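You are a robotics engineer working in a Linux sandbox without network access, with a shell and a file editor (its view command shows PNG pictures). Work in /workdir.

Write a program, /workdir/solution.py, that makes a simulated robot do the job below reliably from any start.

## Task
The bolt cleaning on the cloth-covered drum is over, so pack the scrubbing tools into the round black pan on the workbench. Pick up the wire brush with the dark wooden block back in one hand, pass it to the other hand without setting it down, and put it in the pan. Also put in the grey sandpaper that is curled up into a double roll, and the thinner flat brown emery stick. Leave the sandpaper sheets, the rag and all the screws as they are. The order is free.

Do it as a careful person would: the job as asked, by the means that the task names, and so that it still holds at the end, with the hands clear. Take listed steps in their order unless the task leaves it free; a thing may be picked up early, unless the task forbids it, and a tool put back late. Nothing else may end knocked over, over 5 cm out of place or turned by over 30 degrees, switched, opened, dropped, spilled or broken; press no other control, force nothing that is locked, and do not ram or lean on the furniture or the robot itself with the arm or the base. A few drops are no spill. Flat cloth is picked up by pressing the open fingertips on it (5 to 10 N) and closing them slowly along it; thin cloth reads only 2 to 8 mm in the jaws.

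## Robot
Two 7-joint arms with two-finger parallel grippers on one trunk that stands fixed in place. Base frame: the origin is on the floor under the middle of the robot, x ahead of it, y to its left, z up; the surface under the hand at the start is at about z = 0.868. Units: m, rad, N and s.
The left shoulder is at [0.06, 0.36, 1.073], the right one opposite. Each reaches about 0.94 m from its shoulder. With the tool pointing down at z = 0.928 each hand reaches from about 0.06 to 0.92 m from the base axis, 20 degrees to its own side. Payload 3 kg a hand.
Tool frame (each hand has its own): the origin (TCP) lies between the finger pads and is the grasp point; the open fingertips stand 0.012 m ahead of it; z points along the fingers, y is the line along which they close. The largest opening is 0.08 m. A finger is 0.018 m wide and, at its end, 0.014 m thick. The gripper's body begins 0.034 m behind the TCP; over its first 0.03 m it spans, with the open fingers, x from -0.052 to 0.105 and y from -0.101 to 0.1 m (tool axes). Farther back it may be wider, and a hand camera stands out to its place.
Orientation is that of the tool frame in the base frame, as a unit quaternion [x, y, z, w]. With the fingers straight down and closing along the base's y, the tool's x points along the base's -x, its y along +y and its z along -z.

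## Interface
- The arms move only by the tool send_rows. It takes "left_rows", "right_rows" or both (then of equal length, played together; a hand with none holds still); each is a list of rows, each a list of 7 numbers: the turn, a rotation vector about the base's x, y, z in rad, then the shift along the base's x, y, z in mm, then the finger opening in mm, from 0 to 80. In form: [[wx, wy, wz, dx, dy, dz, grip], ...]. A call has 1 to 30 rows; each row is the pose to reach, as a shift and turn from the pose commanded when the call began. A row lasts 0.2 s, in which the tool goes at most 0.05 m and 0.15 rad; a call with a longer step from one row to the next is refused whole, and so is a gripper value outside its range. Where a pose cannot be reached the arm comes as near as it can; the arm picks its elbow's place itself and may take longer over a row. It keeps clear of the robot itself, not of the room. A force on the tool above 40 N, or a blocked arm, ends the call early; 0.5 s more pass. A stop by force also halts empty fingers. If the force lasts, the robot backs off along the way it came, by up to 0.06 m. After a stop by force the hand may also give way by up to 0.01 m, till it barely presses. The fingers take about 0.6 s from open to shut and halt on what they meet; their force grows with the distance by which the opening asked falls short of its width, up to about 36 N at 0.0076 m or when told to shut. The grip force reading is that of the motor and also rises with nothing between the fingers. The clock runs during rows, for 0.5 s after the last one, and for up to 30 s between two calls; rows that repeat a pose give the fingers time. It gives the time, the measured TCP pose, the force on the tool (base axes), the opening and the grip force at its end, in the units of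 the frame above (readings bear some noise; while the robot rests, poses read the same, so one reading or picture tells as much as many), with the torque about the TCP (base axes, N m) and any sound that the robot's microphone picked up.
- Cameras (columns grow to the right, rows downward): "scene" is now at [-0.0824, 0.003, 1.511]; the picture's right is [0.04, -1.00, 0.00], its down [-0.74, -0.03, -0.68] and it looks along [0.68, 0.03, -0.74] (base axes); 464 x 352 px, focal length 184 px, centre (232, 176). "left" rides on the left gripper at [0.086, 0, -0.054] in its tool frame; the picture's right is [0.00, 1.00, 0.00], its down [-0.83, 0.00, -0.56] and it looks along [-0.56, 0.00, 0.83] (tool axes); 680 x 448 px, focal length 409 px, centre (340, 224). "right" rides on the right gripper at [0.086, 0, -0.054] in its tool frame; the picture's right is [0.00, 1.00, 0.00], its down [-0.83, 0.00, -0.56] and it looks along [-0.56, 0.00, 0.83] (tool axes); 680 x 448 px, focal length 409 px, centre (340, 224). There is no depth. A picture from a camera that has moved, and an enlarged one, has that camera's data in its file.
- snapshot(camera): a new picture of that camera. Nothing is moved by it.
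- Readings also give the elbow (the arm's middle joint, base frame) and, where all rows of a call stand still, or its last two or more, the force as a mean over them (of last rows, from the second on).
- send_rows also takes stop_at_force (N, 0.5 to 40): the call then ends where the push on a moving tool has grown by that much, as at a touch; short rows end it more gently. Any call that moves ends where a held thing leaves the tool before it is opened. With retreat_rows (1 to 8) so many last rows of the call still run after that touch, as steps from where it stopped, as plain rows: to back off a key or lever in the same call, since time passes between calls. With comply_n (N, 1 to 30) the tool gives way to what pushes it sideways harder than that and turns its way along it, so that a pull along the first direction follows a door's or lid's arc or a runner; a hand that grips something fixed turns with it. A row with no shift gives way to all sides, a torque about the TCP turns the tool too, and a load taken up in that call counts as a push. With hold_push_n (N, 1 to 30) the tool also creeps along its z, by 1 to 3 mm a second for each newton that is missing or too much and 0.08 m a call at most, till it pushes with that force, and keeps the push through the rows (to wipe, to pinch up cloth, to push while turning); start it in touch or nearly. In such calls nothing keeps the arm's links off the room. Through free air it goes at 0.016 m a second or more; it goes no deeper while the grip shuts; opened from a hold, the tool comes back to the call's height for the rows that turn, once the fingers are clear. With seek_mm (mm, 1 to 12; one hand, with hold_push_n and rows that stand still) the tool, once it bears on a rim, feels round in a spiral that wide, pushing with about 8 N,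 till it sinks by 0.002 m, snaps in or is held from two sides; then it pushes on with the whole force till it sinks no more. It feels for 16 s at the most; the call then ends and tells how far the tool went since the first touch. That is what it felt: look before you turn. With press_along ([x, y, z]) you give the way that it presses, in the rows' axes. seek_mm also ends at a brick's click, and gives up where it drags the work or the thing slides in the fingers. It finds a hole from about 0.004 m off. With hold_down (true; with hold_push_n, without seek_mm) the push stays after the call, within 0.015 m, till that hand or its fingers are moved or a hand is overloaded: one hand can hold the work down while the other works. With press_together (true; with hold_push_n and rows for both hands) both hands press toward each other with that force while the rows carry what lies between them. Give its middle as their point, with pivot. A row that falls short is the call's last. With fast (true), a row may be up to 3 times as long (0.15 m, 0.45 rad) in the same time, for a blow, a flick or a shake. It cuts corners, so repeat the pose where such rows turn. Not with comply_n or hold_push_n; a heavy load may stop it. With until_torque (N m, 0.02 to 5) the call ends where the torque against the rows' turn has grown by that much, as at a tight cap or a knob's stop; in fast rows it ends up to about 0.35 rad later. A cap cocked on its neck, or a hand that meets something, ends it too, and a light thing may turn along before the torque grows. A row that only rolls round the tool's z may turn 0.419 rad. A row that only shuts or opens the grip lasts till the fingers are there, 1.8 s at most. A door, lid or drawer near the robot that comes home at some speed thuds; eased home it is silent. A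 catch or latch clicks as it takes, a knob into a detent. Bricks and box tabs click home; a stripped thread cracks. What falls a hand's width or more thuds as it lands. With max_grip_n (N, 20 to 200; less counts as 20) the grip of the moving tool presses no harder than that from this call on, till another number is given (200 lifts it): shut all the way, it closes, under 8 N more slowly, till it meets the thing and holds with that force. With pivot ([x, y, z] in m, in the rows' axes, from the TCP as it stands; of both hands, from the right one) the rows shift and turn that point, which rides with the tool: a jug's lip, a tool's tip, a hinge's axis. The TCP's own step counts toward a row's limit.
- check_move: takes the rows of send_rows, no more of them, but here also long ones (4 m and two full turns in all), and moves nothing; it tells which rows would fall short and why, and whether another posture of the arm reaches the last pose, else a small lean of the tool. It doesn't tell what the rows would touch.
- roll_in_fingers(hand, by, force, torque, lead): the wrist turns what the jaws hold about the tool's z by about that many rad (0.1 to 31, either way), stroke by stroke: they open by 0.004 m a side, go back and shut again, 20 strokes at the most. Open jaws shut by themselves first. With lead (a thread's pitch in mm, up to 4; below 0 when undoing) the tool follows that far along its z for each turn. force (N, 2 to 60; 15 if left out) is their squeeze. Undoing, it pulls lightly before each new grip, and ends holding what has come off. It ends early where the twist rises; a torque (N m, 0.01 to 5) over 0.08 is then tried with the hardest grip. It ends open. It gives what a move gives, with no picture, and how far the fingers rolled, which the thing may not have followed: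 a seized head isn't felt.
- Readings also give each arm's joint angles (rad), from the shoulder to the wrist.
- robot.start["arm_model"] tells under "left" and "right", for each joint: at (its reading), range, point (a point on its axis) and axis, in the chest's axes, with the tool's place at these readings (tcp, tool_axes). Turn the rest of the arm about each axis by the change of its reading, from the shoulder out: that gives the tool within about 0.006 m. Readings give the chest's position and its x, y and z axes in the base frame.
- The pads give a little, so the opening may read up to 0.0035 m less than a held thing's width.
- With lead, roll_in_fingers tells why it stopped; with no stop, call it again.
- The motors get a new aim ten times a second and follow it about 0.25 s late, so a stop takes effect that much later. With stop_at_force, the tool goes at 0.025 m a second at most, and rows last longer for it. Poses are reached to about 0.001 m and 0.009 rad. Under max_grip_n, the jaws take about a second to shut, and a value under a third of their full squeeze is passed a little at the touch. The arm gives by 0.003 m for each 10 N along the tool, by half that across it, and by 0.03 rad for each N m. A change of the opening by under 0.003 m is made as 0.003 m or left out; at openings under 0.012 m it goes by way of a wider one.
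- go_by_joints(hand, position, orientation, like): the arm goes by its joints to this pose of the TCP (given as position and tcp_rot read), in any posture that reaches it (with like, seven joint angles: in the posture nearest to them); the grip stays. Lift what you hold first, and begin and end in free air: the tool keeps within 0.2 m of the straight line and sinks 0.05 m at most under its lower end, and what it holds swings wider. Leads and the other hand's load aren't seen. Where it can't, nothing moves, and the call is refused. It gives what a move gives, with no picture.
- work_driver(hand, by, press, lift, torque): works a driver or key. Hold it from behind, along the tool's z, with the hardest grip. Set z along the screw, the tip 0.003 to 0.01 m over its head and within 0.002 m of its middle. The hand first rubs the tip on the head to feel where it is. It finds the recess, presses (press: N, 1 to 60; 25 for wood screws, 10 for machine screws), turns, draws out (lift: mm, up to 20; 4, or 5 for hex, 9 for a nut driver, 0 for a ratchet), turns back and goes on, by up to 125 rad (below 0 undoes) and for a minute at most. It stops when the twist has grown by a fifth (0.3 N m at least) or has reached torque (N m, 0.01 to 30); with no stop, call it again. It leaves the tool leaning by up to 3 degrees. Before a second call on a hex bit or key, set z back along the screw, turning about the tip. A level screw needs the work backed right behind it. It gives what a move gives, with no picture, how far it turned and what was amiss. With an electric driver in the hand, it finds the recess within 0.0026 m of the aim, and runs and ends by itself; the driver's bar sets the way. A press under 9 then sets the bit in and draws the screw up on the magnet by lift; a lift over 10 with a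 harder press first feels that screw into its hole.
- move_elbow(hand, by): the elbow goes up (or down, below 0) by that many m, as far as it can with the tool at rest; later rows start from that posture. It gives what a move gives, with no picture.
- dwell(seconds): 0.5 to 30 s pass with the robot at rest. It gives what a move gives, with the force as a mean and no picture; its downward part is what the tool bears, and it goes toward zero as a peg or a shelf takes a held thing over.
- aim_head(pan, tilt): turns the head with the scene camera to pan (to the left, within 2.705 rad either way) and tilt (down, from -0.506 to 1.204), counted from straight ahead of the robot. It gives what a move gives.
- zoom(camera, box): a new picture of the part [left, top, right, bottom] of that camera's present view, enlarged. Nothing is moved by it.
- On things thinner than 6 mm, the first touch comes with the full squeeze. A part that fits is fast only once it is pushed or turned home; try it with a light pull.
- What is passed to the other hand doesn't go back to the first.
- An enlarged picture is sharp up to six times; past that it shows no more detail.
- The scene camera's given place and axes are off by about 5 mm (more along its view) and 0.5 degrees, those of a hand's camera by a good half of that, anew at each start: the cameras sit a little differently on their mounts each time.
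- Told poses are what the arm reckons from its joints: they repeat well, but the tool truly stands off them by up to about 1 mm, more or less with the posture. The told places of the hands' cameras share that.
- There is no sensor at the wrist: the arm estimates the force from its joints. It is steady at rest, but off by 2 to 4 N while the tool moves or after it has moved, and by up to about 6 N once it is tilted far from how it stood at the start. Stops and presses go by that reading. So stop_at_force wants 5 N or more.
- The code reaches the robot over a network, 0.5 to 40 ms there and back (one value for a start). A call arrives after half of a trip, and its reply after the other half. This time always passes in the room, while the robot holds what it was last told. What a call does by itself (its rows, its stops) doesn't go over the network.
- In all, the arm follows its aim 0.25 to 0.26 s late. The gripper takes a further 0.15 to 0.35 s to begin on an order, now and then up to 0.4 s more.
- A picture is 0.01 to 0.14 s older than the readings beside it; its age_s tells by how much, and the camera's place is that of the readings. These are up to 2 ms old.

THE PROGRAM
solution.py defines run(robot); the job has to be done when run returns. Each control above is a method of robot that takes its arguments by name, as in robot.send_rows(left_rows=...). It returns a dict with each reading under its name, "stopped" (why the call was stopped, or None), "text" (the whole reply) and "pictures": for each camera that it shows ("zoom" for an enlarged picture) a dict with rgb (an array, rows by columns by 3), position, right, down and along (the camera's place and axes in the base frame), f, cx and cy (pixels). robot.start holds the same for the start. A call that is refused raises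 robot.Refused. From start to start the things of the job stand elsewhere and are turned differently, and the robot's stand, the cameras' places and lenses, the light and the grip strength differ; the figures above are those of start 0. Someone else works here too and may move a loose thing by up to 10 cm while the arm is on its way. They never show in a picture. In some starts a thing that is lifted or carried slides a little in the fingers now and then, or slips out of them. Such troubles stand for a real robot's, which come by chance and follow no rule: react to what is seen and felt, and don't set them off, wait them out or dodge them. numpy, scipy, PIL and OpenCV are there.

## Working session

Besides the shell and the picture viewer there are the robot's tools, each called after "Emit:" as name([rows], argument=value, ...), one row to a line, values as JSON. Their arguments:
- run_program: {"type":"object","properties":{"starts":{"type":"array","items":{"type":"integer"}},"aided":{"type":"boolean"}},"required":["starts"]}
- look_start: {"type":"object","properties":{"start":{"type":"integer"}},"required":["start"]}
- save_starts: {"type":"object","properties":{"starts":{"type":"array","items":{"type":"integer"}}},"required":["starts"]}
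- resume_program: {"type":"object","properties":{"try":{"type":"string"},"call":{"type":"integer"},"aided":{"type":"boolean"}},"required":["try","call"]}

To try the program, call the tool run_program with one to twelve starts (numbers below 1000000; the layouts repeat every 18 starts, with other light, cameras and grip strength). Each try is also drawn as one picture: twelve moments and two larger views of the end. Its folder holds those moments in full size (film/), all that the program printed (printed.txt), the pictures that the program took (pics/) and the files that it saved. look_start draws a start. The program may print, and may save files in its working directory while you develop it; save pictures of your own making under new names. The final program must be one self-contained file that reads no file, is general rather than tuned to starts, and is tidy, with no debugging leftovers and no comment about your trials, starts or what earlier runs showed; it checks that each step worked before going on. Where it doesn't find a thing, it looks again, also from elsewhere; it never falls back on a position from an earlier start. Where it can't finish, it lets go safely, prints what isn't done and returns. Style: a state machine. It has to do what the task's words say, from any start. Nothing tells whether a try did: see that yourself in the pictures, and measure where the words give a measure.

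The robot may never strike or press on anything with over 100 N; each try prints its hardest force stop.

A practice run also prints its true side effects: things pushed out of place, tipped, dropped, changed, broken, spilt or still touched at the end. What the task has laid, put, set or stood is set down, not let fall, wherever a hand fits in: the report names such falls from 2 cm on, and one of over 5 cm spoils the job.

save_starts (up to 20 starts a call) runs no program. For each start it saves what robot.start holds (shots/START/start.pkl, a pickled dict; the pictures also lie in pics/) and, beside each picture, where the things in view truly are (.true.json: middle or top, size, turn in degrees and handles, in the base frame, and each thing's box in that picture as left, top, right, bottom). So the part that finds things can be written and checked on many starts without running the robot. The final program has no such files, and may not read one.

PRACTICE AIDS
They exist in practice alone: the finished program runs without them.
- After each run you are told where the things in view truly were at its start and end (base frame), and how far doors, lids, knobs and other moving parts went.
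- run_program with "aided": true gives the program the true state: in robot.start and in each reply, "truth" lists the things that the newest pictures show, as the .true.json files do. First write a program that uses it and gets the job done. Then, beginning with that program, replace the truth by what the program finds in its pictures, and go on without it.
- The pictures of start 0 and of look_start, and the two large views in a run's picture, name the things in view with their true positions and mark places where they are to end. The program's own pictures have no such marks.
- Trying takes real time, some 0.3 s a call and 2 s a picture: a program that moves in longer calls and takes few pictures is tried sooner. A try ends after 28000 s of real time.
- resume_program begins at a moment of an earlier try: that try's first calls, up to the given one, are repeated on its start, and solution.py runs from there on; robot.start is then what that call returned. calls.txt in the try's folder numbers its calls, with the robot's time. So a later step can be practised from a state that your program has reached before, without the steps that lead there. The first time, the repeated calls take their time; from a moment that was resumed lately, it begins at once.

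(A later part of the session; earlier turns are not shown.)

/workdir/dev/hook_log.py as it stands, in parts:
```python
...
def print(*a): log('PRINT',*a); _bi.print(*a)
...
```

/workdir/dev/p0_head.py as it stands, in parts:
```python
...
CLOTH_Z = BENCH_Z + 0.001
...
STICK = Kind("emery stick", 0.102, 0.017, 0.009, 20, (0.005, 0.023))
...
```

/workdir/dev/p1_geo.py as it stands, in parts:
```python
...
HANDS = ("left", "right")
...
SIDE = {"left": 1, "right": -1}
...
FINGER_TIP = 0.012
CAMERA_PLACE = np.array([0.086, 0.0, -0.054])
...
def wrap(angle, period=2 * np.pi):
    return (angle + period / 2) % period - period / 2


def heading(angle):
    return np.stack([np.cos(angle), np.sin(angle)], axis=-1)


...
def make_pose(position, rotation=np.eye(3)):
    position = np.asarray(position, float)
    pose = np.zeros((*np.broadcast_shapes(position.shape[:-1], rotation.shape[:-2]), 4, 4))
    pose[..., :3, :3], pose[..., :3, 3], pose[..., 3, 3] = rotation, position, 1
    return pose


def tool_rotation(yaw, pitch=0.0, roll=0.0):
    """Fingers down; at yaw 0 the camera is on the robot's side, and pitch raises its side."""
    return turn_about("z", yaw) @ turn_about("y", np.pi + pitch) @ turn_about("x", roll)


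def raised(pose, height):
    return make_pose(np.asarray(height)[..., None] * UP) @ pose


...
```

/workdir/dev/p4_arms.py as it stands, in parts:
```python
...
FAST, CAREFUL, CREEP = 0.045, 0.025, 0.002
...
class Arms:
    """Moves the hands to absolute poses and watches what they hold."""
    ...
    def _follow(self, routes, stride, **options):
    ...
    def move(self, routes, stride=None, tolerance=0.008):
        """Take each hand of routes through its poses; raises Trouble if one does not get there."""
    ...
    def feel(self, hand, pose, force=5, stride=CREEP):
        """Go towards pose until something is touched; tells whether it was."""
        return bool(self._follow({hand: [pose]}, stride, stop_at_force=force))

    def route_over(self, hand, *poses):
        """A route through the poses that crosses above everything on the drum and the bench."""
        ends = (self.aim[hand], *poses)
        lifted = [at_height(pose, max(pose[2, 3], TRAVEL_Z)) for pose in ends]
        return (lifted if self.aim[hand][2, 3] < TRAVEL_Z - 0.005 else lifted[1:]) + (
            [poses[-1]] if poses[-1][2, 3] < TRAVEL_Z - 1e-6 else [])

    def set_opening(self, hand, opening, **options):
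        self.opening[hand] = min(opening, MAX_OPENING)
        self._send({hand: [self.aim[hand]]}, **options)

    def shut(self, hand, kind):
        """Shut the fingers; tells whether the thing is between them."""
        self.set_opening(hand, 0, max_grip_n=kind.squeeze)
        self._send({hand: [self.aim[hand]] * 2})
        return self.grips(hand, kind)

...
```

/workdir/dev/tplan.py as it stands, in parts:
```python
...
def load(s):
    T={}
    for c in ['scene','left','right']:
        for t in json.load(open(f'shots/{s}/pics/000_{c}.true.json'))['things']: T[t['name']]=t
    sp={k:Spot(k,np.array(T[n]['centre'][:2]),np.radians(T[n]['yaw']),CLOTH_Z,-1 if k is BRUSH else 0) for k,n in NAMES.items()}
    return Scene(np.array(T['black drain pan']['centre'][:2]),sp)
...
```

```bash
cd /workdir && cat runs/008_start10/log.txt; echo; cat runs/008_start13/log.txt
```

```text
bare clear 4.5 open 33 -> 22 pitch 0 touch False dz 0.4 gap 0.0217 cloth top 0.885  stick z 0.874
bare clear 4.5 open 33 -> 16 pitch 0 touch False dz -0.1 gap 0.0157 cloth top 0.885  stick z 0.874
bare clear 4.5 open 33 -> 10 pitch 0 touch False dz -0.1 gap 0.0095 cloth top 0.885  stick z 0.874
bare clear 10 open 33 -> 0 pitch 0 touch False dz -0.3 gap 0.0 cloth top 0.885  stick z 0.874
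bare clear 8 open 33 -> 0 pitch 0 touch False dz -0.2 gap 0.0 cloth top 0.885  stick z 0.874
bare clear 6.5 open 33 -> 0 pitch 0 touch False dz 0.2 gap 0.0007 cloth top 0.885  stick z 0.874
bare clear 4.5 open 33 -> 0 pitch 0 touch False dz 0.0 gap 0.0 cloth top 0.885  stick z 0.874
bare clear 3 open 33 -> 0 pitch 0 touch False dz 0.0 gap 0.0003 cloth top 0.885  stick z 0.874

stick fast clear 4.5 open 21 -> 13 pitch 0 touch False dz 0.2 gap 0.0157 cloth top 0.928 PINCH stick z 0.919
stick fast clear 4.5 open 33 -> 13 pitch 0 touch False dz -0.5 gap 0.0158 cloth top 0.932 PINCH stick z 0.922
the left hand fell short by 0.010 m and 0.23 rad
```

```bash
cd /workdir && cat > dev/exp_stick.py <<'E'

def run(robot):
    arms=Arms(robot); L=open('log.txt','w')
    def log(*a): print(*a,file=L,flush=True)
    def truth(rep): return {t['name']:t for t in rep.get('truth',[])}
    T=truth(robot.start); hand='left'
    xy=np.array(T['rolled emery stick']['centre'][:2]); yaw=wrap(np.radians(T['rolled emery stick']['yaw']),np.pi)
    # right camera from the robot's side, low
    R=tool_rotation(np.radians(25),np.radians(-35)); d=R@np.array([-0.56,0,0.83])
    p=np.array([*xy,0.90])-d*0.33-R@CAMERA_PLACE
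    try:
        arms.move({'right':[make_pose(p,R)]},tolerance=0.05)
        R=tool_rotation(yaw,0,np.radians(4)); p=np.array([*xy,CLOTH_Z+0.0045])-R[:,2]*FINGER_TIP; p[:2]-=0.0*heading(yaw)
        pose=make_pose(p,R); arms.opening[hand]=0.033
        arms.move({hand:arms.route_over(hand,raised(pose,0.02))}); arms.feel(hand,pose,force=7); arms.shut(hand,STICK)
        for i,h in enumerate([0.01,0.02,0.035,0.05,0.065,0.08,0.1,0.12]):
            arms.move({hand:[raised(pose,h)]},stride=0.01)
            rep=robot.zoom(camera='right',box=[200,130,480,320]); t=truth(arms.reading)
            cv2.imwrite(f'side{i}.png',rep['pictures']['zoom']['rgb'][...,::-1])
            log(h,arms.reading['left_ft_force'],t['printed cover cloth']['top_z'],t['printed cover cloth']['centre'],t['rolled emery stick']['centre'],t['rolled emery stick']['tilt'])
        arms.move({hand:[raised(pose,0.003)]},stride=0.01); arms.set_opening(hand,0.04)
    except Trouble as t: log(t)
    for hand in HANDS: arms._follow({hand:arms.route_over(hand,make_pose([0.3,0.6*SIDE[hand],1.138],tool_rotation(0.0)))},FAST)
E
cat dev/p0_head.py dev/p1_geo.py dev/p3_plan.py dev/p4_arms.py dev/exp_stick.py > solution.py
```

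```text
(no output)
```

Emit:
run_program(starts=[11], aided=true)

```text
start 11: the program ran to its end; ended at 31 s after 25 calls; force stops 0; side effects: none; picture: runs/009_start11/film.png
truly, at the start (base frame, m): wire brush middle [0.764, -0.179, 0.893], turned 11.0 degrees; black drain pan middle [0.788, 0.143, 0.901], turned -51.0 degrees; curled sandpaper roll middle [0.592, -0.077, 0.878], turned 65.0 degrees; rolled emery stick middle [0.737, -0.072, 0.874], turned -176.0 degrees; orange fine sandpaper middle [0.6, -0.268, 0.872], its own corners [[0.648, -0.295, 0.869], [0.625, -0.213, 0.869], [0.563, -0.222, 0.888], [0.604, -0.35, 0.872]], 100% lying open; flange bolt middle [0.608, -0.204, 0.874], turned 170.0 degrees; grey polishing rag middle [0.657, -0.246, 0.881], its own corners [[0.678, -0.302, 0.871], [0.711, -0.223, 0.875], [0.606, -0.233, 0.873], [0.631, -0.288, 0.878]], 99% lying open; cast alloy bracket middle [0.649, -0.203, 0.878], turned 153.0 degrees; printed cover cloth middle [0.616, -0.283, 0.87], its own corners [[0.862, -0.464, 0.868], [0.822, -0.062, 0.869], [0.356, -0.125, 0.825], [0.451, -0.536, 0.834]], 95% lying open; threaded rod middle [0.641, -0.263, 0.871], turned 27.0 degrees; hex bolt middle [0.579, -0.332, 0.872], turned 44.0 degrees; long bolt middle [0.571, -0.339, 0.872], turned -144.0 degrees; hex bolt middle [0.558, -0.347, 0.873], turned -169.0 degrees; pan head screw middle [0.591, -0.354, 0.872], turned 49.0 degrees; pan head screw middle [0.571, -0.368, 0.875], turned 104.0 degrees; yellow paper scrap middle [0.649, -0.17, 0.869], its own corners [[0.655, -0.184, 0.869], [0.665, -0.169, 0.869], [0.641, -0.157, 0.869], [0.635, -0.17, 0.869]], 100% lying open
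truly, at the end (base frame, m): wire brush middle [0.764, -0.179, 0.893], turned 11.0 degrees; black drain pan middle [0.788, 0.143, 0.901], turned -51.0 degrees; curled sandpaper roll middle [0.592, -0.077, 0.878], turned 65.0 degrees; rolled emery stick middle [0.737, -0.072, 0.875], turned -177.0 degrees; long bolt middle [0.457, -0.437, 0.873], turned 36.0 degrees; pan head screw middle [0.467, -0.433, 0.875], turned -28.0 degrees; pan head screw middle [0.462, -0.424, 0.872], turned -26.0 degrees; flange bolt middle [0.456, -0.418, 0.873], turned -3.0 degrees; flange bolt middle [0.439, -0.397, 0.874], turned -120.0 degrees; fairing screw middle [0.419, -0.38, 0.874], turned -136.0 degrees; pan head screw middle [0.495, -0.45, 0.872], turned -64.0 degrees; long bolt middle [0.497, -0.439, 0.873], turned 94.0 degrees; flange bolt middle [0.477, -0.409, 0.876], turned 132.0 degrees; pan head screw middle [0.463, -0.4, 0.872], turned 96.0 degrees; flange bolt middle [0.483, -0.412, 0.874], turned 164.0 degrees; pan head screw middle [0.45, -0.386, 0.872], turned -54.0 degrees
```

```bash
cd /workdir && cat runs/009_start11/log.txt; python3 - <<'E'
import cv2,numpy as np,glob
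ims=[cv2.resize(cv2.imread(f),(420,285)) for f in sorted(glob.glob('runs/009_start11/side*.png'))]
while len(ims)%3: ims.append(ims[0]*0)
cv2.imwrite('tmp/m.png',np.vstack([np.hstack(ims[i:i+3]) for i in range(0,len(ims),3)]))
E
```

```text
0.01 [1.0, 1.4, -1.1] 0.889 [0.616, -0.283, 0.87] [0.737, -0.072, 0.883] 0
0.02 [0.3, 1.4, -1.1] 0.899 [0.616, -0.283, 0.87] [0.737, -0.072, 0.893] 0
0.035 [0.2, 1.1, -0.2] 0.885 [0.616, -0.283, 0.87] [0.737, -0.071, 0.908] 0
0.05 [0.4, 1.2, -0.4] 0.885 [0.616, -0.283, 0.87] [0.737, -0.071, 0.924] 0
0.065 [1.0, 0.4, -0.6] 0.885 [0.616, -0.283, 0.87] [0.737, -0.072, 0.938] 0
0.08 [1.3, 0.1, -1.1] 0.885 [0.616, -0.283, 0.87] [0.737, -0.072, 0.954] 0
0.1 [-0.2, 0.2, -2.8] 0.885 [0.616, -0.283, 0.87] [0.737, -0.072, 0.973] 0
0.12 [0.6, 0.4, -1.3] 0.885 [0.616, -0.283, 0.87] [0.736, -0.072, 0.993] 0
```

View /workdir/tmp/m.png

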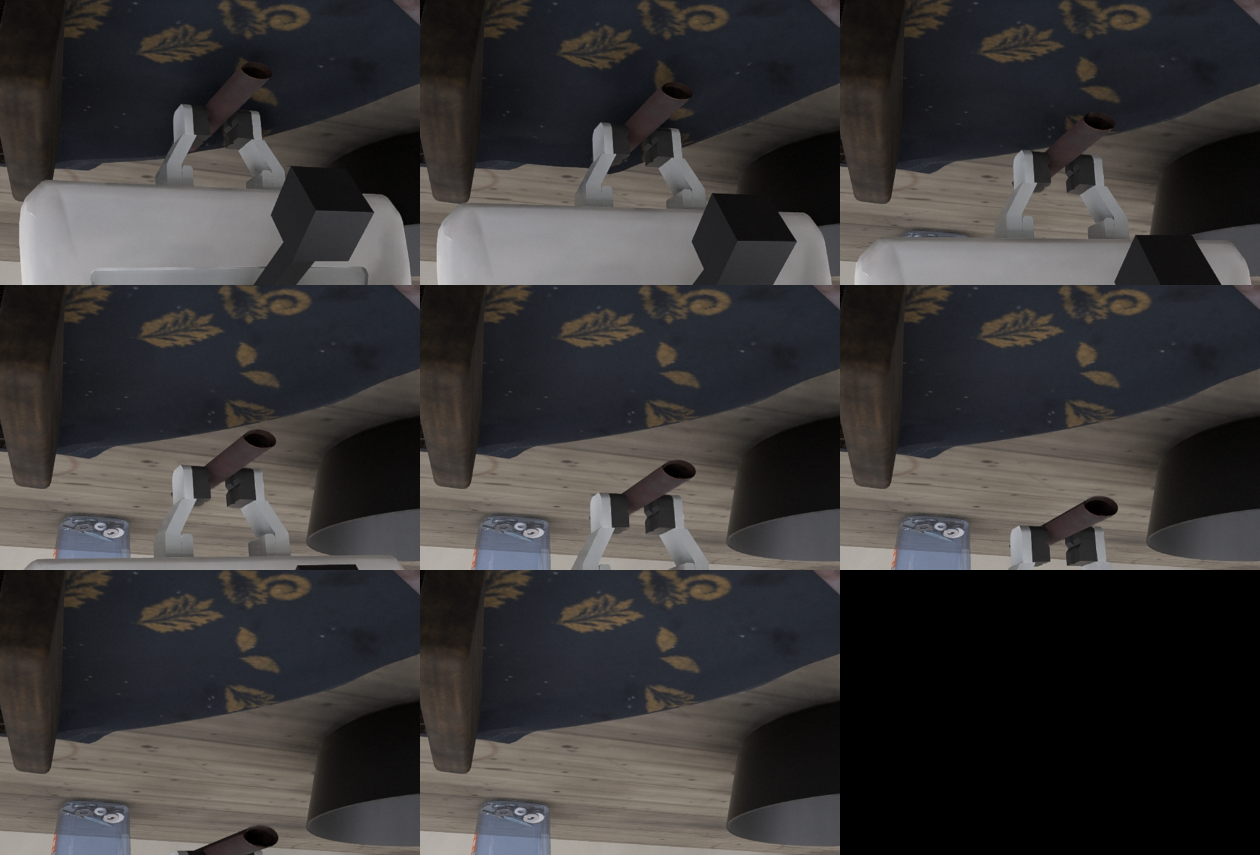

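```bash
cd /workdir && cat > dev/exp_stick.py <<'E'

def run(robot):
    arms=Arms(robot); L=open('log.txt','w')
    def log(*a): print(*a,file=L,flush=True)
    def truth(rep): return {t['name']:t for t in rep.get('truth',[])}
    T=truth(robot.start); hand='left'
    px=T['black drain pan']['centre'][0]; V={0.761:1,0.825:2,0.749:3,0.711:4}[px]
    def park(hand): arms._follow({hand:arms.route_over(hand,make_pose([0.25,0.7*SIDE[hand],1.138],tool_rotation(0.9*SIDE[hand])))},FAST)
    park('right')
    def note(tag):
        t=truth(arms.reading); T.update(t); c=t['printed cover cloth']; s=t['rolled emery stick']
        log(V,tag,'F',arms.reading['left_ft_force'],'cloth',c['top_z'],c['centre'][:2],'corner',c['own_corners'][1],'stick',s['centre'],s['tilt'])
    try:
      for rnd in range(2):
        xy=np.array(T['rolled emery stick']['centre'][:2]); yaw=wrap(np.radians(T['rolled emery stick']['yaw']),np.pi)
        R=tool_rotation(yaw,0,np.radians(4)); p=np.array([*xy,CLOTH_Z+0.0045])-R[:,2]*FINGER_TIP; p[:2]-=0.02*heading(yaw)
        pose=make_pose(p,R); arms.opening[hand]=0.033
        arms.move({hand:arms.route_over(hand,raised(pose,0.02))}); arms.feel(hand,pose,force=7); arms.shut(hand,STICK); note('shut')
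        base=pose
        if rnd==0 and V==2:
            for d in (0.015,0.03,0.045,0.06):
                base=make_pose([*(d*heading(yaw+np.pi/2)),0])@pose; arms.move({hand:[raised(base,0.012)]},stride=0.005); note(f'side {d}')
        if rnd==0 and V==3:
            arms.move({hand:[raised(pose,0.02)]},stride=0.01); note('up')
            for a in (10,20,30):
                base=make_pose(p,tool_rotation(yaw,np.radians(-a),np.radians(4))); arms.move({hand:[raised(base,0.025)]},stride=0.005); note(f'pitch {a}')
        if rnd==0 and V==4:
            for d in (0.015,0.03,0.045,0.06):
                base=make_pose([*(-d*heading(yaw)),0])@pose; arms.move({hand:[raised(base,0.012)]},stride=0.005); note(f'back {d}')
        for h in ([0.02,0.03,0.04,0.05,0.06,0.07] if rnd==0 else [0.02,0.035]):
            if rnd==0 and V==3 and h<0.03: continue
            arms.move({hand:[raised(base,h)]},stride=0.01); note(f'lift {h}')
        arms.move({hand:[raised(pose,0.04),raised(pose,0.002)]},stride=0.01); arms.set_opening(hand,0.04); arms.move({hand:[raised(pose,0.02)]}); note('back down')
    except Trouble as t: log(t)
    park('left')
E
cat dev/p0_head.py dev/p1_geo.py dev/p3_plan.py dev/p4_arms.py dev/exp_stick.py > solution.py
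```

```text
(no output)
```

Emit:
run_program(starts=[4,6,13,10], aided=true)

```text
start 4: the program ran to its end; ended at 36 s after 24 calls; force stops 0; side effects: none; picture: runs/010_start4/film.png
truly, at the start (base frame, m): wire brush middle [0.674, -0.21, 0.893], turned 5.0 degrees; black drain pan middle [0.761, 0.082, 0.901], turned 40.0 degrees; curled sandpaper roll middle [0.38, -0.227, 0.877], turned 148.0 degrees; rolled emery stick middle [0.658, -0.1, 0.874], turned 179.0 degrees; pan head screw middle [0.384, -0.372, 0.88], turned 31.0 degrees; hex bolt middle [0.452, -0.357, 0.873], turned -175.0 degrees; hex bolt middle [0.475, -0.344, 0.872], turned 38.0 degrees; long bolt middle [0.466, -0.35, 0.872], turned -150.0 degrees; flange bolt middle [0.433, -0.374, 0.873], turned -96.0 degrees; long bolt middle [0.389, -0.358, 0.873], turned 40.0 degrees; pan head screw middle [0.463, -0.379, 0.875], turned 98.0 degrees; flange bolt middle [0.44, -0.404, 0.877], turned 36.0 degrees; flange bolt middle [0.406, -0.38, 0.873], turned 132.0 degrees; long bolt middle [0.441, -0.384, 0.872], turned -100.0 degrees; orange fine sandpaper middle [0.502, -0.282, 0.872], its own corners [[0.547, -0.313, 0.869], [0.532, -0.23, 0.869], [0.47, -0.233, 0.888], [0.498, -0.364, 0.872]], 100% lying open; flange bolt middle [0.388, -0.378, 0.873], turned 77.0 degrees
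truly, at the end (base frame, m): wire brush middle [0.674, -0.21, 0.893], turned 5.0 degrees; black drain pan middle [0.761, 0.082, 0.901], turned 40.0 degrees; curled sandpaper roll middle [0.38, -0.227, 0.877], turned 147.0 degrees; rolled emery stick middle [0.657, -0.102, 0.875], turned 178.0 degrees

start 6: the program ran to its end; ended at 21 s after 10 calls; force stops 0; side effects: none; picture: runs/010_start6/film.png
truly, at the start (base frame, m): wire brush middle [0.708, -0.206, 0.893], turned 11.0 degrees; black drain pan middle [0.825, 0.113, 0.901], turned -69.0 degrees; curled sandpaper roll middle [0.544, -0.119, 0.877], turned 117.0 degrees; rolled emery stick middle [0.681, -0.098, 0.874], turned -176.0 degrees; grease tin lid middle [0.6, 0.343, 0.889], turned 95.0 degrees; grease tin middle [0.6, 0.343, 0.878], turned 95.0 degrees; nylon chain guide middle [0.704, 0.339, 0.877], turned 175.0 degrees; polish tin lid middle [0.604, 0.468, 0.889], turned 95.0 degrees; polish tin middle [0.604, 0.468, 0.878], turned 95.0 degrees; grey polishing rag middle [0.601, -0.272, 0.881], its own corners [[0.621, -0.328, 0.871], [0.655, -0.249, 0.875], [0.549, -0.259, 0.873], [0.575, -0.314, 0.878]], 99% lying open; threaded rod middle [0.584, -0.289, 0.871], turned 27.0 degrees; cast alloy bracket middle [0.593, -0.229, 0.878], turned 153.0 degrees; orange fine sandpaper middle [0.544, -0.294, 0.872], its own corners [[0.591, -0.321, 0.869], [0.569, -0.239, 0.869], [0.507, -0.248, 0.888], [0.548, -0.376, 0.872]], 100% lying open; printed cover cloth middle [0.56, -0.309, 0.87], its own corners [[0.806, -0.491, 0.868], [0.766, -0.088, 0.869], [0.3, -0.15, 0.825], [0.394, -0.562, 0.834]], 95% lying open; worn grey sandpaper middle [0.66, -0.318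, 0.869], its own corners [[0.732, -0.313, 0.869], [0.701, -0.254, 0.869], [0.594, -0.326, 0.869], [0.611, -0.378, 0.869]], 100% lying open; square screw tub middle [0.622, -0.453, 0.898], turned 100.0 degrees
truly, at the end (base frame, m): wire brush middle [0.708, -0.206, 0.893], turned 11.0 degrees; black drain pan middle [0.825, 0.113, 0.901], turned -69.0 degrees; curled sandpaper roll middle [0.544, -0.119, 0.877], turned 117.0 degrees; rolled emery stick middle [0.673, -0.076, 0.876], turned 166.0 degrees

start 13: the program ran to its end; ended at 41 s after 27 calls; force stops 0; side effects: none; picture: runs/010_start13/film.png
truly, at the start (base frame, m): wire brush middle [0.667, -0.212, 0.893], turned 4.0 degrees; black drain pan middle [0.749, 0.121, 0.901], turned 107.0 degrees; curled sandpaper roll middle [0.525, -0.112, 0.877], turned -34.0 degrees; rolled emery stick middle [0.653, -0.101, 0.874], turned 177.0 degrees; grease tin lid middle [0.624, 0.346, 0.889], turned 88.0 degrees; grease tin middle [0.624, 0.346, 0.878], turned 88.0 degrees; grey polishing rag middle [0.553, -0.265, 0.881], its own corners [[0.566, -0.323, 0.871], [0.609, -0.248, 0.875], [0.503, -0.246, 0.873], [0.522, -0.303, 0.878]], 99% lying open; square screw tub middle [0.552, -0.447, 0.898], turned 93.0 degrees; worn grey sandpaper middle [0.606, -0.317, 0.869], its own corners [[0.678, -0.32, 0.869], [0.654, -0.258, 0.869], [0.54, -0.317, 0.869], [0.55, -0.371, 0.869]], 100% lying open; printed cover cloth middle [0.508, -0.297, 0.87], its own corners [[0.73, -0.506, 0.868], [0.739, -0.102, 0.869], [0.268, -0.108, 0.825], [0.313, -0.528, 0.834]], 95% lying open; orange fine sandpaper middle [0.493, -0.28, 0.872], its own corners [[0.537, -0.312, 0.869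], [0.525, -0.228, 0.869], [0.462, -0.229, 0.888], [0.487, -0.362, 0.872]], 100% lying open; cast alloy bracket middle [0.55, -0.221, 0.878], turned 146.0 degrees; long bolt middle [0.651, -0.438, 0.874], turned 24.0 degrees; grey sandpaper strip middle [0.693, -0.389, 0.869], its own corners [[0.753, -0.393, 0.874], [0.729, -0.346, 0.869], [0.633, -0.387, 0.869], [0.656, -0.429, 0.869]], 100% lying open; yellow paper scrap middle [0.554, -0.188, 0.869], its own corners [[0.558, -0.203, 0.869], [0.57, -0.189, 0.869], [0.547, -0.175, 0.869], [0.54, -0.187, 0.869]], 100% lying open; tan sandpaper strip middle [0.703, -0.412, 0.869], its own corners [[0.741, -0.411, 0.872], [0.736, -0.381, 0.869], [0.662, -0.412, 0.869], [0.674, -0.443, 0.869]], 100% lying open
truly, at the end (base frame, m): wire brush middle [0.663, -0.229, 0.893], turned -10.0 degrees; black drain pan middle [0.749, 0.121, 0.901], turned 107.0 degrees; curled sandpaper roll middle [0.527, -0.115, 0.878], turned -35.0 degrees; rolled emery stick middle [0.657, -0.094, 0.879], turned 172.0 degrees

start 10: the program ran to its end; ended at 43 s after 28 calls; force stops 0; side effects: none; picture: runs/010_start10/film.png
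truly, at the start (base frame, m): wire brush middle [0.695, -0.203, 0.893], turned 5.0 degrees; black drain pan middle [0.711, 0.139, 0.901], turned 10.0 degrees; curled sandpaper roll middle [0.367, -0.224, 0.877], turned 20.0 degrees; rolled emery stick middle [0.679, -0.093, 0.874], turned 178.0 degrees; pan head screw middle [0.404, -0.364, 0.88], turned 31.0 degrees; red trim screw middle [0.39, -0.327, 0.873], turned 109.0 degrees; hex bolt middle [0.496, -0.336, 0.872], turned 38.0 degrees; orange fine sandpaper middle [0.523, -0.275, 0.872], its own corners [[0.568, -0.306, 0.869], [0.553, -0.223, 0.869], [0.49, -0.225, 0.888], [0.519, -0.357, 0.872]], 100% lying open; long bolt middle [0.41, -0.351, 0.873], turned 39.0 degrees; hex bolt middle [0.473, -0.349, 0.873], turned -175.0 degrees; flange bolt middle [0.387, -0.343, 0.876], turned 61.0 degrees; pan head screw middle [0.386, -0.354, 0.878], turned -131.0 degrees; long bolt middle [0.486, -0.343, 0.872], turned -150.0 degrees; pan head screw middle [0.404, -0.353, 0.872], turned 50.0 degrees; flange bolt middle [0.453, -0.366, 0.873], turned -96.0 degrees; pan head screw middle [0.484, -0.371, 0.875], turned 98.0 degrees
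truly, at the end (base frame, m): wire brush middle [0.695, -0.203, 0.893], turned 5.0 degrees; black drain pan middle [0.711, 0.139, 0.901], turned 10.0 degrees; curled sandpaper roll middle [0.367, -0.224, 0.877], turned 20.0 degrees; rolled emery stick middle [0.677, -0.094, 0.876], turned 177.0 degrees
```

```bash
cd /workdir && cat runs/010_start{4,6,13,10}/log.txt | sed 's/F \[[^]]*\]//'
```

```text
1 shut  cloth 0.885 [0.517, -0.299] corner [0.744, -0.099, 0.869] stick [0.658, -0.101, 0.874] 1
1 lift 0.02  cloth 0.9 [0.517, -0.299] corner [0.737, -0.102, 0.88] stick [0.657, -0.101, 0.894] 1
1 lift 0.03  cloth 0.908 [0.517, -0.299] corner [0.741, -0.099, 0.889] stick [0.657, -0.101, 0.904] 1
1 lift 0.04  cloth 0.92 [0.518, -0.3] corner [0.743, -0.101, 0.904] stick [0.658, -0.101, 0.914] 1
1 lift 0.05  cloth 0.935 [0.518, -0.3] corner [0.746, -0.105, 0.918] stick [0.657, -0.101, 0.924] 1
1 lift 0.06  cloth 0.944 [0.518, -0.3] corner [0.745, -0.109, 0.927] stick [0.657, -0.101, 0.934] 1
1 lift 0.07  cloth 0.886 [0.517, -0.299] corner [0.748, -0.094, 0.883] stick [0.658, -0.101, 0.944] 1
1 back down  cloth 0.888 [0.517, -0.299] corner [0.742, -0.098, 0.881] stick [0.656, -0.101, 0.875] 5
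1 shut  cloth 0.888 [0.517, -0.299] corner [0.742, -0.098, 0.881] stick [0.657, -0.102, 0.875] 5
1 lift 0.02  cloth 0.889 [0.517, -0.299] corner [0.743, -0.098, 0.879] stick [0.656, -0.102, 0.894] 5
1 lift 0.035  cloth 0.889 [0.517, -0.299] corner [0.743, -0.098, 0.879] stick [0.657, -0.102, 0.909] 5
1 back down  cloth 0.888 [0.517, -0.299] corner [0.742, -0.098, 0.881] stick [0.657, -0.102, 0.875] 4
2 shut  cloth 0.885 [0.56, -0.309] corner [0.766, -0.089, 0.869] stick [0.681, -0.098, 0.874] 1
2 side 0.015  cloth 0.887 [0.56, -0.309] corner [0.764, -0.089, 0.869] stick [0.678, -0.089, 0.885] 9
2 side 0.03  cloth 0.889 [0.56, -0.309] corner [0.766, -0.085, 0.874] stick [0.676, -0.078, 0.885] 11
2 side 0.045  cloth 0.889 [0.56, -0.309] corner [0.767, -0.085, 0.875] stick [0.677, -0.068, 0.884] 16
stopped in row 3 (left hand): the held thing left the tool; the commanded pose is now the measured one
3 shut  cloth 0.885 [0.508, -0.297] corner [0.739, -0.102, 0.869] stick [0.653, -0.101, 0.874] 0
3 up  cloth 0.903 [0.508, -0.297] corner [0.733, -0.104, 0.883] stick [0.654, -0.1, 0.894] 0
3 pitch 10  cloth 0.924 [0.508, -0.297] corner [0.735, -0.104, 0.905] stick [0.655, -0.101, 0.904] 10
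3 pitch 20  cloth 0.935 [0.508, -0.297] corner [0.731, -0.106, 0.916] stick [0.657, -0.101, 0.907] 20
3 pitch 30  cloth 0.943 [0.507, -0.296] corner [0.722, -0.106, 0.924] stick [0.656, -0.102, 0.911] 30
3 lift 0.03  cloth 0.951 [0.507, -0.295] corner [0.722, -0.118, 0.94] stick [0.656, -0.101, 0.916] 30
3 lift 0.04  cloth 0.959 [0.506, -0.294] corner [0.72, -0.119, 0.947] stick [0.656, -0.101, 0.925] 30
3 lift 0.05  cloth 0.969 [0.506, -0.294] corner [0.717, -0.121, 0.959] stick [0.656, -0.101, 0.936] 30
3 lift 0.06  cloth 0.978 [0.506, -0.294] corner [0.717, -0.118, 0.97] stick [0.656, -0.101, 0.945] 30
3 lift 0.07  cloth 0.99 [0.506, -0.294] corner [0.714, -0.116, 0.984] stick [0.656, -0.101, 0.956] 30
3 back down  cloth 0.894 [0.506, -0.294] corner [0.716, -0.107, 0.877] stick [0.657, -0.096, 0.879] 7
3 shut  cloth 0.893 [0.506, -0.294] corner [0.717, -0.108, 0.876] stick [0.657, -0.096, 0.878] 6
3 lift 0.02  cloth 0.91 [0.506, -0.294] corner [0.719, -0.109, 0.887] stick [0.657, -0.095, 0.899] 6
3 lift 0.035  cloth 0.925 [0.506, -0.294] corner [0.726, -0.108, 0.911] stick [0.656, -0.095, 0.914] 6
3 back down  cloth 0.897 [0.506, -0.293] corner [0.719, -0.103, 0.88] stick [0.657, -0.094, 0.879] 6
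4 shut  cloth 0.885 [0.537, -0.291] corner [0.765, -0.092, 0.869] stick [0.679, -0.093, 0.874] 1
4 back 0.015  cloth 0.885 [0.537, -0.291] corner [0.765, -0.091, 0.868] stick [0.664, -0.092, 0.885] 1
4 back 0.03  cloth 0.885 [0.537, -0.291] corner [0.765, -0.091, 0.868] stick [0.649, -0.092, 0.886] 1
4 back 0.045  cloth 0.885 [0.537, -0.291] corner [0.765, -0.091, 0.868] stick [0.633, -0.092, 0.886] 1
4 back 0.06  cloth 0.885 [0.537, -0.291] corner [0.765, -0.091, 0.868] stick [0.619, -0.091, 0.885] 1
4 lift 0.02  cloth 0.885 [0.537, -0.291] corner [0.765, -0.091, 0.868] stick [0.619, -0.09, 0.893] 1
4 lift 0.03  cloth 0.885 [0.537, -0.291] corner [0.765, -0.091, 0.868] stick [0.619, -0.09, 0.904] 1
4 lift 0.04  cloth 0.885 [0.537, -0.291] corner [0.765, -0.091, 0.868] stick [0.619, -0.09, 0.914] 1
4 lift 0.05  cloth 0.885 [0.537, -0.291] corner [0.765, -0.091, 0.868] stick [0.618, -0.09, 0.924] 1
4 lift 0.06  cloth 0.885 [0.537, -0.291] corner [0.765, -0.091, 0.868] stick [0.619, -0.09, 0.933] 1
4 lift 0.07  cloth 0.885 [0.537, -0.291] corner [0.765, -0.091, 0.868] stick [0.619, -0.09, 0.943] 1
4 back down  cloth 0.894 [0.537, -0.291] corner [0.763, -0.092, 0.888] stick [0.678, -0.093, 0.875] 8
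4 shut  cloth 0.894 [0.537, -0.291] corner [0.763, -0.092, 0.888] stick [0.678, -0.093, 0.875] 8
4 lift 0.02  cloth 0.885 [0.537, -0.291] corner [0.765, -0.091, 0.869] stick [0.678, -0.093, 0.896] 8
4 lift 0.035  cloth 0.885 [0.537, -0.291] corner [0.765, -0.091, 0.869] stick [0.678, -0.093, 0.911] 8
4 back down  cloth 0.888 [0.537, -0.291] corner [0.764, -0.09, 0.879] stick [0.677, -0.094, 0.876] 16
```

```bash
cd /workdir && python3 - <<'E'
import pickle,glob,re
import numpy as np
s=pickle.load(open('shots/0/start.pkl','rb'))
for h in ('left','right'):
    m=s['arm_model'][h]
    print(h,[j['range'] for j in m['joints']] if 'joints' in m else m)
for d in sorted(glob.glob('runs/00[45]*')):
    L=open(d+'/log.txt').read()
    L=L[L.index('STATE PASS'):]
    L=L[:L.index('STATE SET_DOWN')] if 'STATE SET_DOWN' in L else L
    rows=re.findall(r'#(\d+) t[\d.]+ ([lr]) n(\d+) (\[.*?\]) q (\[.*?\])',L)
    for h in 'lr':
        R=[r for r in rows if r[1]==h and int(r[2])>9][:4]
        print(d[9:],h,' '.join(r[4].replace(', ',' ') for r in R), R[0][3][:14])
E
```

```text
left {'at': [0.10402, -0.08046, 0.0843, 1.75667, 0.00925, 1.46328, 0.18937], 'range': [[-2.86234, 2.86234], [-1.72788, 1.72788], [-2.86234, 2.86234], [0.10472, 3.03687], [-2.86234, 2.86234], [-0.57596, 3.12414], [-3.64774, 2.07694]], 'point': [[0.06, 0.36, 0.0], [0.06, 0.36, 0.0], [0.0348, 0.3626, 0.315], [0.1155, 0.3472, 0.3216], [0.4992, 0.274, 0.3631], [0.4992, 0.274, 0.3631], [0.5858, 0.2573, 0.2563]], 'axis': [[0.0, 0.0, -1.0], [0.1038, 0.9946, 0.0], [0.0799, -0.0083, -0.9968], [0.1869, 0.9824, 0.0068], [-0.977, 0.1851, 0.1055], [0.1859, 0.9826, -0.0025], [-0.0013, 0.0028, 1.0]], 'slides': [False, False, False, False, False, False, False], 'tcp': [0.5859, 0.257, 0.1563], 'tool_axes': [[-1.0, -0.0024, -0.0013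], [-0.0024, 1.0, -0.0028], [0.0013, -0.0028, -1.0]]}
right {'at': [0.17785, 0.02897, 0.09809, 1.62909, -0.00279, 1.48493, 0.27524], 'range': [[-2.86234, 2.86234], [-1.72788, 1.72788], [-2.86234, 2.86234], [0.10472, 3.03687], [-2.86234, 2.86234], [-0.57596, 3.12414], [-3.64774, 2.07694]], 'point': [[0.06, -0.36, 0.0], [0.06, -0.36, 0.0], [0.069, -0.3584, 0.3159], [0.1483, -0.3359, 0.3135], [0.5234, -0.2299, 0.3623], [0.5234, -0.2299, 0.3623], [0.6079, -0.206, 0.2552]], 'axis': [[0.0, 0.0, 1.0], [-0.1769, 0.9842, 0.0], [0.0284, 0.0051, 0.9996], [-0.2723, 0.9622, 0.0028], [0.9585, 0.2715, -0.0869], [-0.2725, 0.9621, 0.0001], [-0.0012, -0.0002, -1.0]], 'slides': [False, False, False, False, False, False, False], 'tcp': [0.6078, -0.206, 0.1552], 'tool_axes': [[-1.0, -0.0008, 0.0012], [-0.0008, 1.0, -0.0002], [-0.0012, -0.0002, -1.0]]}
start12 l [-0.2 -0.1 0.3 2.6 1.9 1.3 -1.0] [-0.2 0.4 0.3 2.0 1.6 1.4 -0.8] [0.5 0.8 0.0 0.9 0.2 1.7 0.8] [0.1 0.9 0.4 1.0 -0.4 1.1 -2.5] [0.528, 0.1498
start12 r [1.0 0.5 -0.6 1.5 0.3 1.3 0.0] [0.4 0.6 -0.2 1.6 1.6 1.8 -0.7] [0.1 -0.6 -0.4 2.4 -0.2 1.3 -0.2] [0.6397, -0.01
start3 l [-0.8 0.7 0.7 1.7 1.1 1.4 -0.6] [-0.6 0.8 0.7 1.6 1.1 1.3 -0.6] [0.3 0.7 0.2 1.1 -0.1 1.4 0.5] [0.6955, 0.264
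start3 r [0.7 0.7 -0.2 1.2 -0.0 1.1 0.6] [-0.1 0.6 0.6 1.7 1.8 0.8 -0.9] [-0.7 -0.6 0.3 2.4 0.2 1.3 -0.5] [0.7004, 0.074
start0 l [0.4 0.5 -0.6 1.9 1.7 1.8 -0.8] [0.4 0.6 -0.5 1.7 1.8 1.7 -0.7] [1.0 0.8 -0.9 1.1 0.6 1.5 0.3] [0.6 0.9 -0.8 1.1 0.6 1.3 -0.4] [0.6566, 0.201
start0 r [0.5 0.4 0.1 1.5 -0.1 1.1 0.6] [-0.1 0.4 0.5 2.0 1.8 1.1 -0.8] [-0.6 -0.6 0.2 2.4 0.1 1.3 -0.5] [0.6477, 0.011
start1 l [-0.4 -0.0 0.5 2.5 2.0 1.3 -1.0] [-0.4 0.4 0.6 2.0 1.6 1.2 -0.8] [0.4 0.8 0.2 0.9 0.1 1.6 0.9] [-0.0 0.8 0.5 1.2 -0.5 1.0 -2.6] [0.5427, 0.131
start1 r [0.4 0.4 0.1 1.6 -0.1 1.2 0.2] [-0.2 0.6 0.4 1.6 1.3 1.6 -0.6] [-0.5 -0.5 0.1 2.4 0.1 1.3 -0.4] [0.6396, -0.03
start10 l [0.3 0.3 -0.3 2.1 1.6 1.6 -0.8] [0.4 0.5 -0.3 1.8 1.8 1.6 -0.7] [1.0 0.7 -0.6 1.1 0.4 1.4 0.4] [0.6114, 0.148
start10 r [1.1 0.5 -0.8 1.5 0.4 1.3 0.3] [0.6 0.4 -0.5 1.9 1.8 1.6 -0.8] [0.1 -0.6 -0.4 2.4 -0.2 1.3 -0.2] [0.6475, -0.04
start11 l [-0.7 0.5 0.8 2.0 1.3 1.4 -0.8] [-0.5 0.7 0.7 1.7 1.3 1.2 -0.7] [0.4 0.7 0.2 1.1 -0.1 1.4 0.6] [-0.1 0.8 0.6 1.2 -0.4 1.3 -2.8] [0.6437, 0.189
start11 r [1.0 0.7 -0.7 1.3 0.4 1.4 0.3] [0.5 0.5 -0.3 1.8 1.8 1.5 -0.7] [0.1 -0.6 -0.4 2.4 -0.2 1.3 -0.2] [0.6797, 0.000
start13 l [0.3 0.3 -0.3 2.1 1.6 1.6 -0.8] [0.3 0.5 -0.2 1.8 1.7 1.5 -0.7] [0.9 0.7 -0.5 1.1 0.3 1.4 0.4] [0.6105, 0.136
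start13 r [1.1 0.5 -0.8 1.6 0.3 1.3 0.3] [0.6 0.4 -0.5 2.0 1.8 1.6 -0.8] [0.1 -0.6 -0.4 2.4 -0.2 1.3 -0.2] [0.646, -0.053
start2 l [0.2 0.3 -0.3 2.2 1.6 1.7 -0.8] [0.3 0.4 -0.2 1.9 1.7 1.6 -0.8] [0.9 0.5 -0.5 1.4 0.3 1.3 0.4] [0.594, 0.1883
start2 r [1.2 0.5 -0.7 1.5 0.3 1.3 0.4] [0.7 0.4 -0.5 2.0 1.9 1.5 -0.8] [0.1 -0.6 -0.4 2.4 -0.2 1.3 -0.2] [0.6298, -0.00
start4 l [-0.0 0.4 0.1 2.0 1.6 1.5 -0.8] [0.1 0.5 0.2 1.8 1.7 1.4 -0.7] [0.7 0.7 -0.2 1.0 0.1 1.4 0.6] [0.639, 0.121,
start4 r [0.3 0.5 0.1 1.3 -0.1 1.3 0.4] [-0.3 0.6 0.5 1.7 1.4 1.3 -0.7] [-0.8 -0.6 0.3 2.4 0.2 1.3 -0.5] [0.7026, -0.06
start5 l [-1.0 0.6 1.0 2.0 1.2 1.2 -0.7] [-0.7 0.8 1.0 1.8 1.1 1.1 -0.6] [0.3 0.7 0.3 1.1 -0.2 1.4 0.6] [0.6371, 0.196
start5 r [1.1 0.7 -0.8 1.3 0.5 1.4 0.3] [0.6 0.5 -0.4 1.8 1.9 1.5 -0.7] [0.1 -0.6 -0.4 2.4 -0.2 1.3 -0.2] [0.673, 0.0055
start6 l [-0.5 0.3 0.6 2.1 1.5 1.5 -0.8] [-0.3 0.6 0.6 1.7 1.3 1.4 -0.7] [0.5 0.7 0.1 1.0 -0.0 1.5 0.6] [0.0 0.9 0.6 1.1 -0.5 1.2 -2.9] [0.6046, 0.161
start6 r [0.4 0.4 0.1 1.6 -0.0 1.2 0.5] [-0.1 0.4 0.4 2.0 1.6 1.3 -0.8] [-0.6 -0.6 0.2 2.4 0.1 1.3 -0.5] [0.6384, -0.02
start7 l [0.4 0.4 -0.6 2.0 1.7 1.8 -0.8] [0.5 0.6 -0.5 1.7 1.8 1.7 -0.7] [1.0 0.8 -0.9 1.1 0.6 1.5 0.3] [0.6415, 0.195
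start7 r [0.7 0.6 -0.3 1.3 0.1 1.3 0.5] [0.2 0.5 0.1 1.8 1.7 1.3 -0.7] [-0.3 -0.5 -0.0 2.4 -0.0 1.3 -0.4] [0.6781, 0.006
start8 l [2.0 -1.2 -1.4 2.5 1.4 0.2 -1.1] [2.4 -1.1 -1.8 2.0 0.9 0.7 -0.6] [2.9 -1.2 -1.6 1.4 -0.7 1.2 1.1] [2.9 -1.2 -1.6 1.4 -0.8 1.2 1.1] [0.5102, 0.057
start8 r [0.0 0.1 0.4 2.0 -0.0 1.1 0.3] [-0.2 0.3 0.3 2.1 1.4 1.6 -0.8] [-0.5 -0.5 0.1 2.4 0.1 1.3 -0.4] [0.5787, -0.12
start9 l [-0.6 0.1 0.7 2.4 1.8 1.4 -0.9] [-0.4 0.5 0.7 1.9 1.4 1.3 -0.7] [0.5 0.8 0.2 0.9 0.0 1.7 0.8] [0.1 0.9 0.6 1.0 -0.5 1.1 -2.6] [0.5441, 0.114
start9 r [0.3 0.2 0.2 1.8 -0.0 1.2 0.3] [-0.1 0.4 0.3 2.0 1.5 1.5 -0.8] [-0.5 -0.5 0.1 2.4 0.0 1.3 -0.4] [0.6108, -0.06
```

```bash
cd /workdir && grep -E 'STATE|#[0-9]+ t[0-9.]+ l ' runs/005_start8/log.txt | cut -c1-110 | head -50 | grep -v -E 'n[1-4] '
```

```text
STATE SURVEY None
STATE CHOOSE None
STATE APPROACH sandpaper roll
  #3 t3.5 l n11 [0.4195, 0.4995, 1.1376] q [0.4, -0.7, -0.6, 2.4, -0.4, 1.3, -0.0] F [-1.3, -0.2, 0.1] gap 0.0
STATE GRASP sandpaper roll
STATE CARRY sandpaper roll
STATE SET_DOWN sandpaper roll
STATE INSPECT sandpaper roll
STATE CHOOSE sandpaper roll
STATE APPROACH emery stick
STATE GRASP emery stick
STATE CARRY emery stick
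STATE SET_DOWN emery stick
STATE INSPECT emery stick
STATE CHOOSE emery stick
STATE APPROACH wire brush
STATE GRASP wire brush
STATE PASS wire brush
  #52 t77.5 l n24 [0.5102, 0.0578, 1.0631] q [2.0, -1.2, -1.4, 2.5, 1.4, 0.2, -1.1] F [2.3, -0.5, 1.5] gap 0.0
  #54 t80.7 l n13 [0.6143, -0.0053, 1.0625] q [2.4, -1.1, -1.8, 2.0, 0.9, 0.7, -0.6] F [2.2, -0.2, 1.3] gap 0.
  #56 t83.9 l n8 [0.6059, -0.1048, 1.0631] q [2.6, -1.1, -1.8, 1.8, 1.0, 0.5, -0.6] F [2.0, 0.2, 1.0] gap 0.08
  #61 t92.8 l n14 [0.6093, -0.1129, 1.0723] q [2.9, -1.2, -1.6, 1.4, -0.7, 1.2, 1.1] F [0.4, 1.1, 0.2] gap 0.0
STATE RECOVER wire brush
STATE CARRY wire brush
  #63 t97.0 l n28 [0.6117, -0.1104, 1.0713] q [2.9, -1.2, -1.6, 1.4, -0.8, 1.2, 1.1] F [-0.9, -1.6, -0.7] gap 
STATE RECOVER wire brush
STATE CARRY wire brush
  #64 t97.7 l n28 [0.6153, -0.1082, 1.0699] q [2.9, -1.2, -1.6, 1.4, -0.8, 1.3, 1.1] F [0.6, 0.1, -0.3] gap 0.
STATE RECOVER wire brush
STATE CARRY wire brush
  #65 t98.4 l n27 [0.6183, -0.1049, 1.0685] q [2.9, -1.2, -1.6, 1.4, -0.8, 1.3, 1.0] F [1.6, -0.1, -0.4] gap 0
STATE RECOVER wire brush
STATE CARRY wire brush
  #66 t99.2 l n27 [0.6215, -0.1023, 1.0669] q [2.9, -1.2, -1.6, 1.4, -0.8, 1.3, 1.0] F [0.6, 0.7, -0.3] gap 0.
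STATE RECOVER wire brush
STATE CARRY wire brush
  #67 t99.9 l n26 [0.6243, -0.1005, 1.0658] q [2.9, -1.2, -1.6, 1.4, -0.8, 1.3, 0.9] F [-0.6, -2.0, -1.8] gap 
STATE RECOVER wire brush
STATE CARRY wire brush
  #68 t100.6 l n26 [0.628, -0.097, 1.0647] q [2.9, -1.2, -1.6, 1.4, -0.8, 1.3, 0.9] F [-0.4, -0.1, 0.4] gap 0.
STATE RECOVER wire brush
STATE CARRY wire brush
  #69 t101.3 l n25 [0.6322, -0.0944, 1.0633] q [2.9, -1.2, -1.6, 1.4, -0.8, 1.3, 0.8] F [0.2, -0.5, 0.4] gap 0
STATE RECOVER wire brush
STATE CARRY wire brush
  #70 t102.1 l n25 [0.635, -0.0918, 1.0622] q [2.9, -1.2, -1.6, 1.4, -0.9, 1.3, 0.8] F [0.0, 2.1, 0.8] gap 0.0
STATE RECOVER wire brush
```

```bash
cd /workdir && grep -v inhand runs/005_start7/log.txt | sed 's/ q \[[^]]*\]//' | cut -c1-130 | sed -n 14,62p; grep -h inhand runs/00[45]*/log.txt | awk '{$1="";print}' | sed 's/tilt.*//' | tr -d '[].' | awk '{m=0;for(i=2;i<=4;i++){v=$i<0?-$i:$i; if(v>m)m=v}; print m}' | sort -n | uniq -c | tr '\n' ' '
```

```text
  #9 t13.7 l n9 [0.5405, -0.0257, 0.8874] F [0.2, -1.4, 1.0] gap 0.0449 0.0 
  #10 t14.6 l n2 [0.5401, -0.0261, 0.8837] F [0.1, -1.0, 1.3] gap 0.0449 0.1 
  #11 t16.5 l n1 [0.5401, -0.0261, 0.8837] F [0.1, -1.1, 1.0] gap 0.0223 19.4 
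  #12 t17.4 l n2 [0.5401, -0.0261, 0.8838] F [-0.1, -1.1, 1.2] gap 0.022 19.2 
  #13 t18.7 l n4 [0.5393, -0.026, 0.9839] F [0.7, -1.7, -0.1] gap 0.022 19.2 
STATE CARRY sandpaper roll
  #14 t24.0 l n22 [0.7919, 0.2361, 0.9932] F [-0.9, -2.8, -0.1] gap 0.022 18.9 
  #15 PIC v05_CARRY_l
STATE SET_DOWN sandpaper roll
   placing [0.7917 0.2365 0.8918] roll 11 gap 2 cost 4.3
  #16 t25.2 l n3 [0.7917, 0.2367, 0.9514] F [0.1, -1.1, -0.1] gap 0.022 19.4 
  #17 t27.9 l n11 [0.7916, 0.2367, 0.8997] F [0.1, -2.3, 1.1] gap 0.022 18.8 
  #18 t29.8 l n7 [0.7918, 0.2368, 0.8884] F [-0.1, -2.4, 2.8] gap 0.022 19.2 
  #19 t31.0 l n1 [0.7918, 0.2367, 0.8896] F [0.2, -2.4, 4.2] gap 0.036 0.0 
   MOVED black drain pan [0.781, 0.191, 0.901] -166.0 -> [0.78, 0.185, 0.901] -166.0 tilt 0
   MOVED curled sandpaper roll [0.792, 0.238, 0.882] -13.0 -> [0.803, 0.223, 0.884] -30.0 tilt 113
  #20 t32.3 l n4 [0.7915, 0.2364, 0.9819] F [1.3, -1.1, -0.8] gap 0.036 0.0 
   MOVED curled sandpaper roll [0.803, 0.223, 0.884] -30.0 -> [0.798, 0.213, 0.877] -28.0 tilt 167
STATE INSPECT sandpaper roll
  #21 t33.4 l n3 [0.747, 0.1997, 1.0622] F [0.1, -1.8, 0.0] gap 0.08 0.0 
  #22 PIC v06_INSPECT_l
STATE CHOOSE sandpaper roll
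STATE APPROACH emery stick
  #23 t40.3 l n30 [0.6532, 0.0318, 1.0399] F [-0.3, 0.3, 0.7] gap 0.08 0.0 
  #24 t41.2 l n2 [0.647, 0.0217, 1.0394] F [-0.8, 0.6, 1.1] gap 0.08 0.0 
  #25 PIC v07_APPROACH_l
  #26 t43.0 l n4 [0.6731, -0.0055, 0.9438] F [0.0, 0.4, -0.1] gap 0.0499 0.6 
  #27 PIC v08_APPROACH_l
STATE GRASP emery stick
   grasp left [ 0.6741 -0.0047  0.8839] along 15 pitch 8 sign -1 open 45 cost 4.9
  #28 t43.7 l n1 [0.674, -0.0046, 0.9288] F [-1.3, -0.5, 1.5] gap 0.0449 0.0 
  #29 t46.1 l n9 [0.6746, -0.0045, 0.8877] F [-0.3, -0.2, 0.9] gap 0.0449 0.0 
  #30 t47.0 l n2 [0.6741, -0.0045, 0.8839] F [-0.7, -0.3, 1.2] gap 0.0449 0.0 
  #31 t49.1 l n1 [0.6741, -0.0045, 0.884] F [-0.6, -0.3, 1.0] gap 0.0157 18.0 
   MOVED rolled emery stick [0.689, -0.006, 0.874] 175.0 -> [0.685, -0.012, 0.875] 146.0 tilt 2
  #32 t50.0 l n2 [0.6741, -0.0045, 0.8839] F [-0.4, -0.1, 0.9] gap 0.0157 18.0 
  #33 t51.5 l n4 [0.6735, -0.0045, 0.983] F [-0.6, -0.8, 0.1] gap 0.0157 17.4 
   MOVED wire brush [0.699, -0.117, 0.893] 2.0 -> [0.697, -0.147, 0.893] -19.0 tilt 86
STATE CARRY emery stick
  #34 t57.7 l n27 [0.7656, 0.131, 0.9928] F [-0.4, -1.0, 0.1] gap 0.0157 17.8 
  #35 PIC v09_CARRY_l
STATE SET_DOWN emery stick
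   placing [0.7658 0.1313 0.896 ] roll -11 gap 0 cost 2.7
  #36 t58.9 l n3 [0.7659, 0.131, 0.9564] F [0.3, 0.1, 0.3] gap 0.0157 18.4 
  #37 t61.6 l n11 [0.7662, 0.1309, 0.9042] F [-0.3, -0.2, 1.2] gap 0.0157 18.1 
  #38 t63.3 l n6 [0.7663, 0.1312, 0.894] F [1.2, -0.8, 0.8] gap 0.0157 17.9 
  #39 t64.5 l n1 [0.7663, 0.1312, 0.894] F [1.2, -0.8, 0.7] gap 0.0296 0.0 
   MOVED rolled emery stick [0.755, 0.135, 0.884] -27.0 -> [0.755, 0.134, 0.877] -27.0 tilt 0
  #40 t65.8 l n4 [0.7658, 0.1316, 0.9829] F [0.2, -0.7, 0.0] gap 0.0296 0.1 
     33 0     188 1      60 2      40 3      11 4      15 5       6 6       3 7       1 8       1 12       6 13 
```

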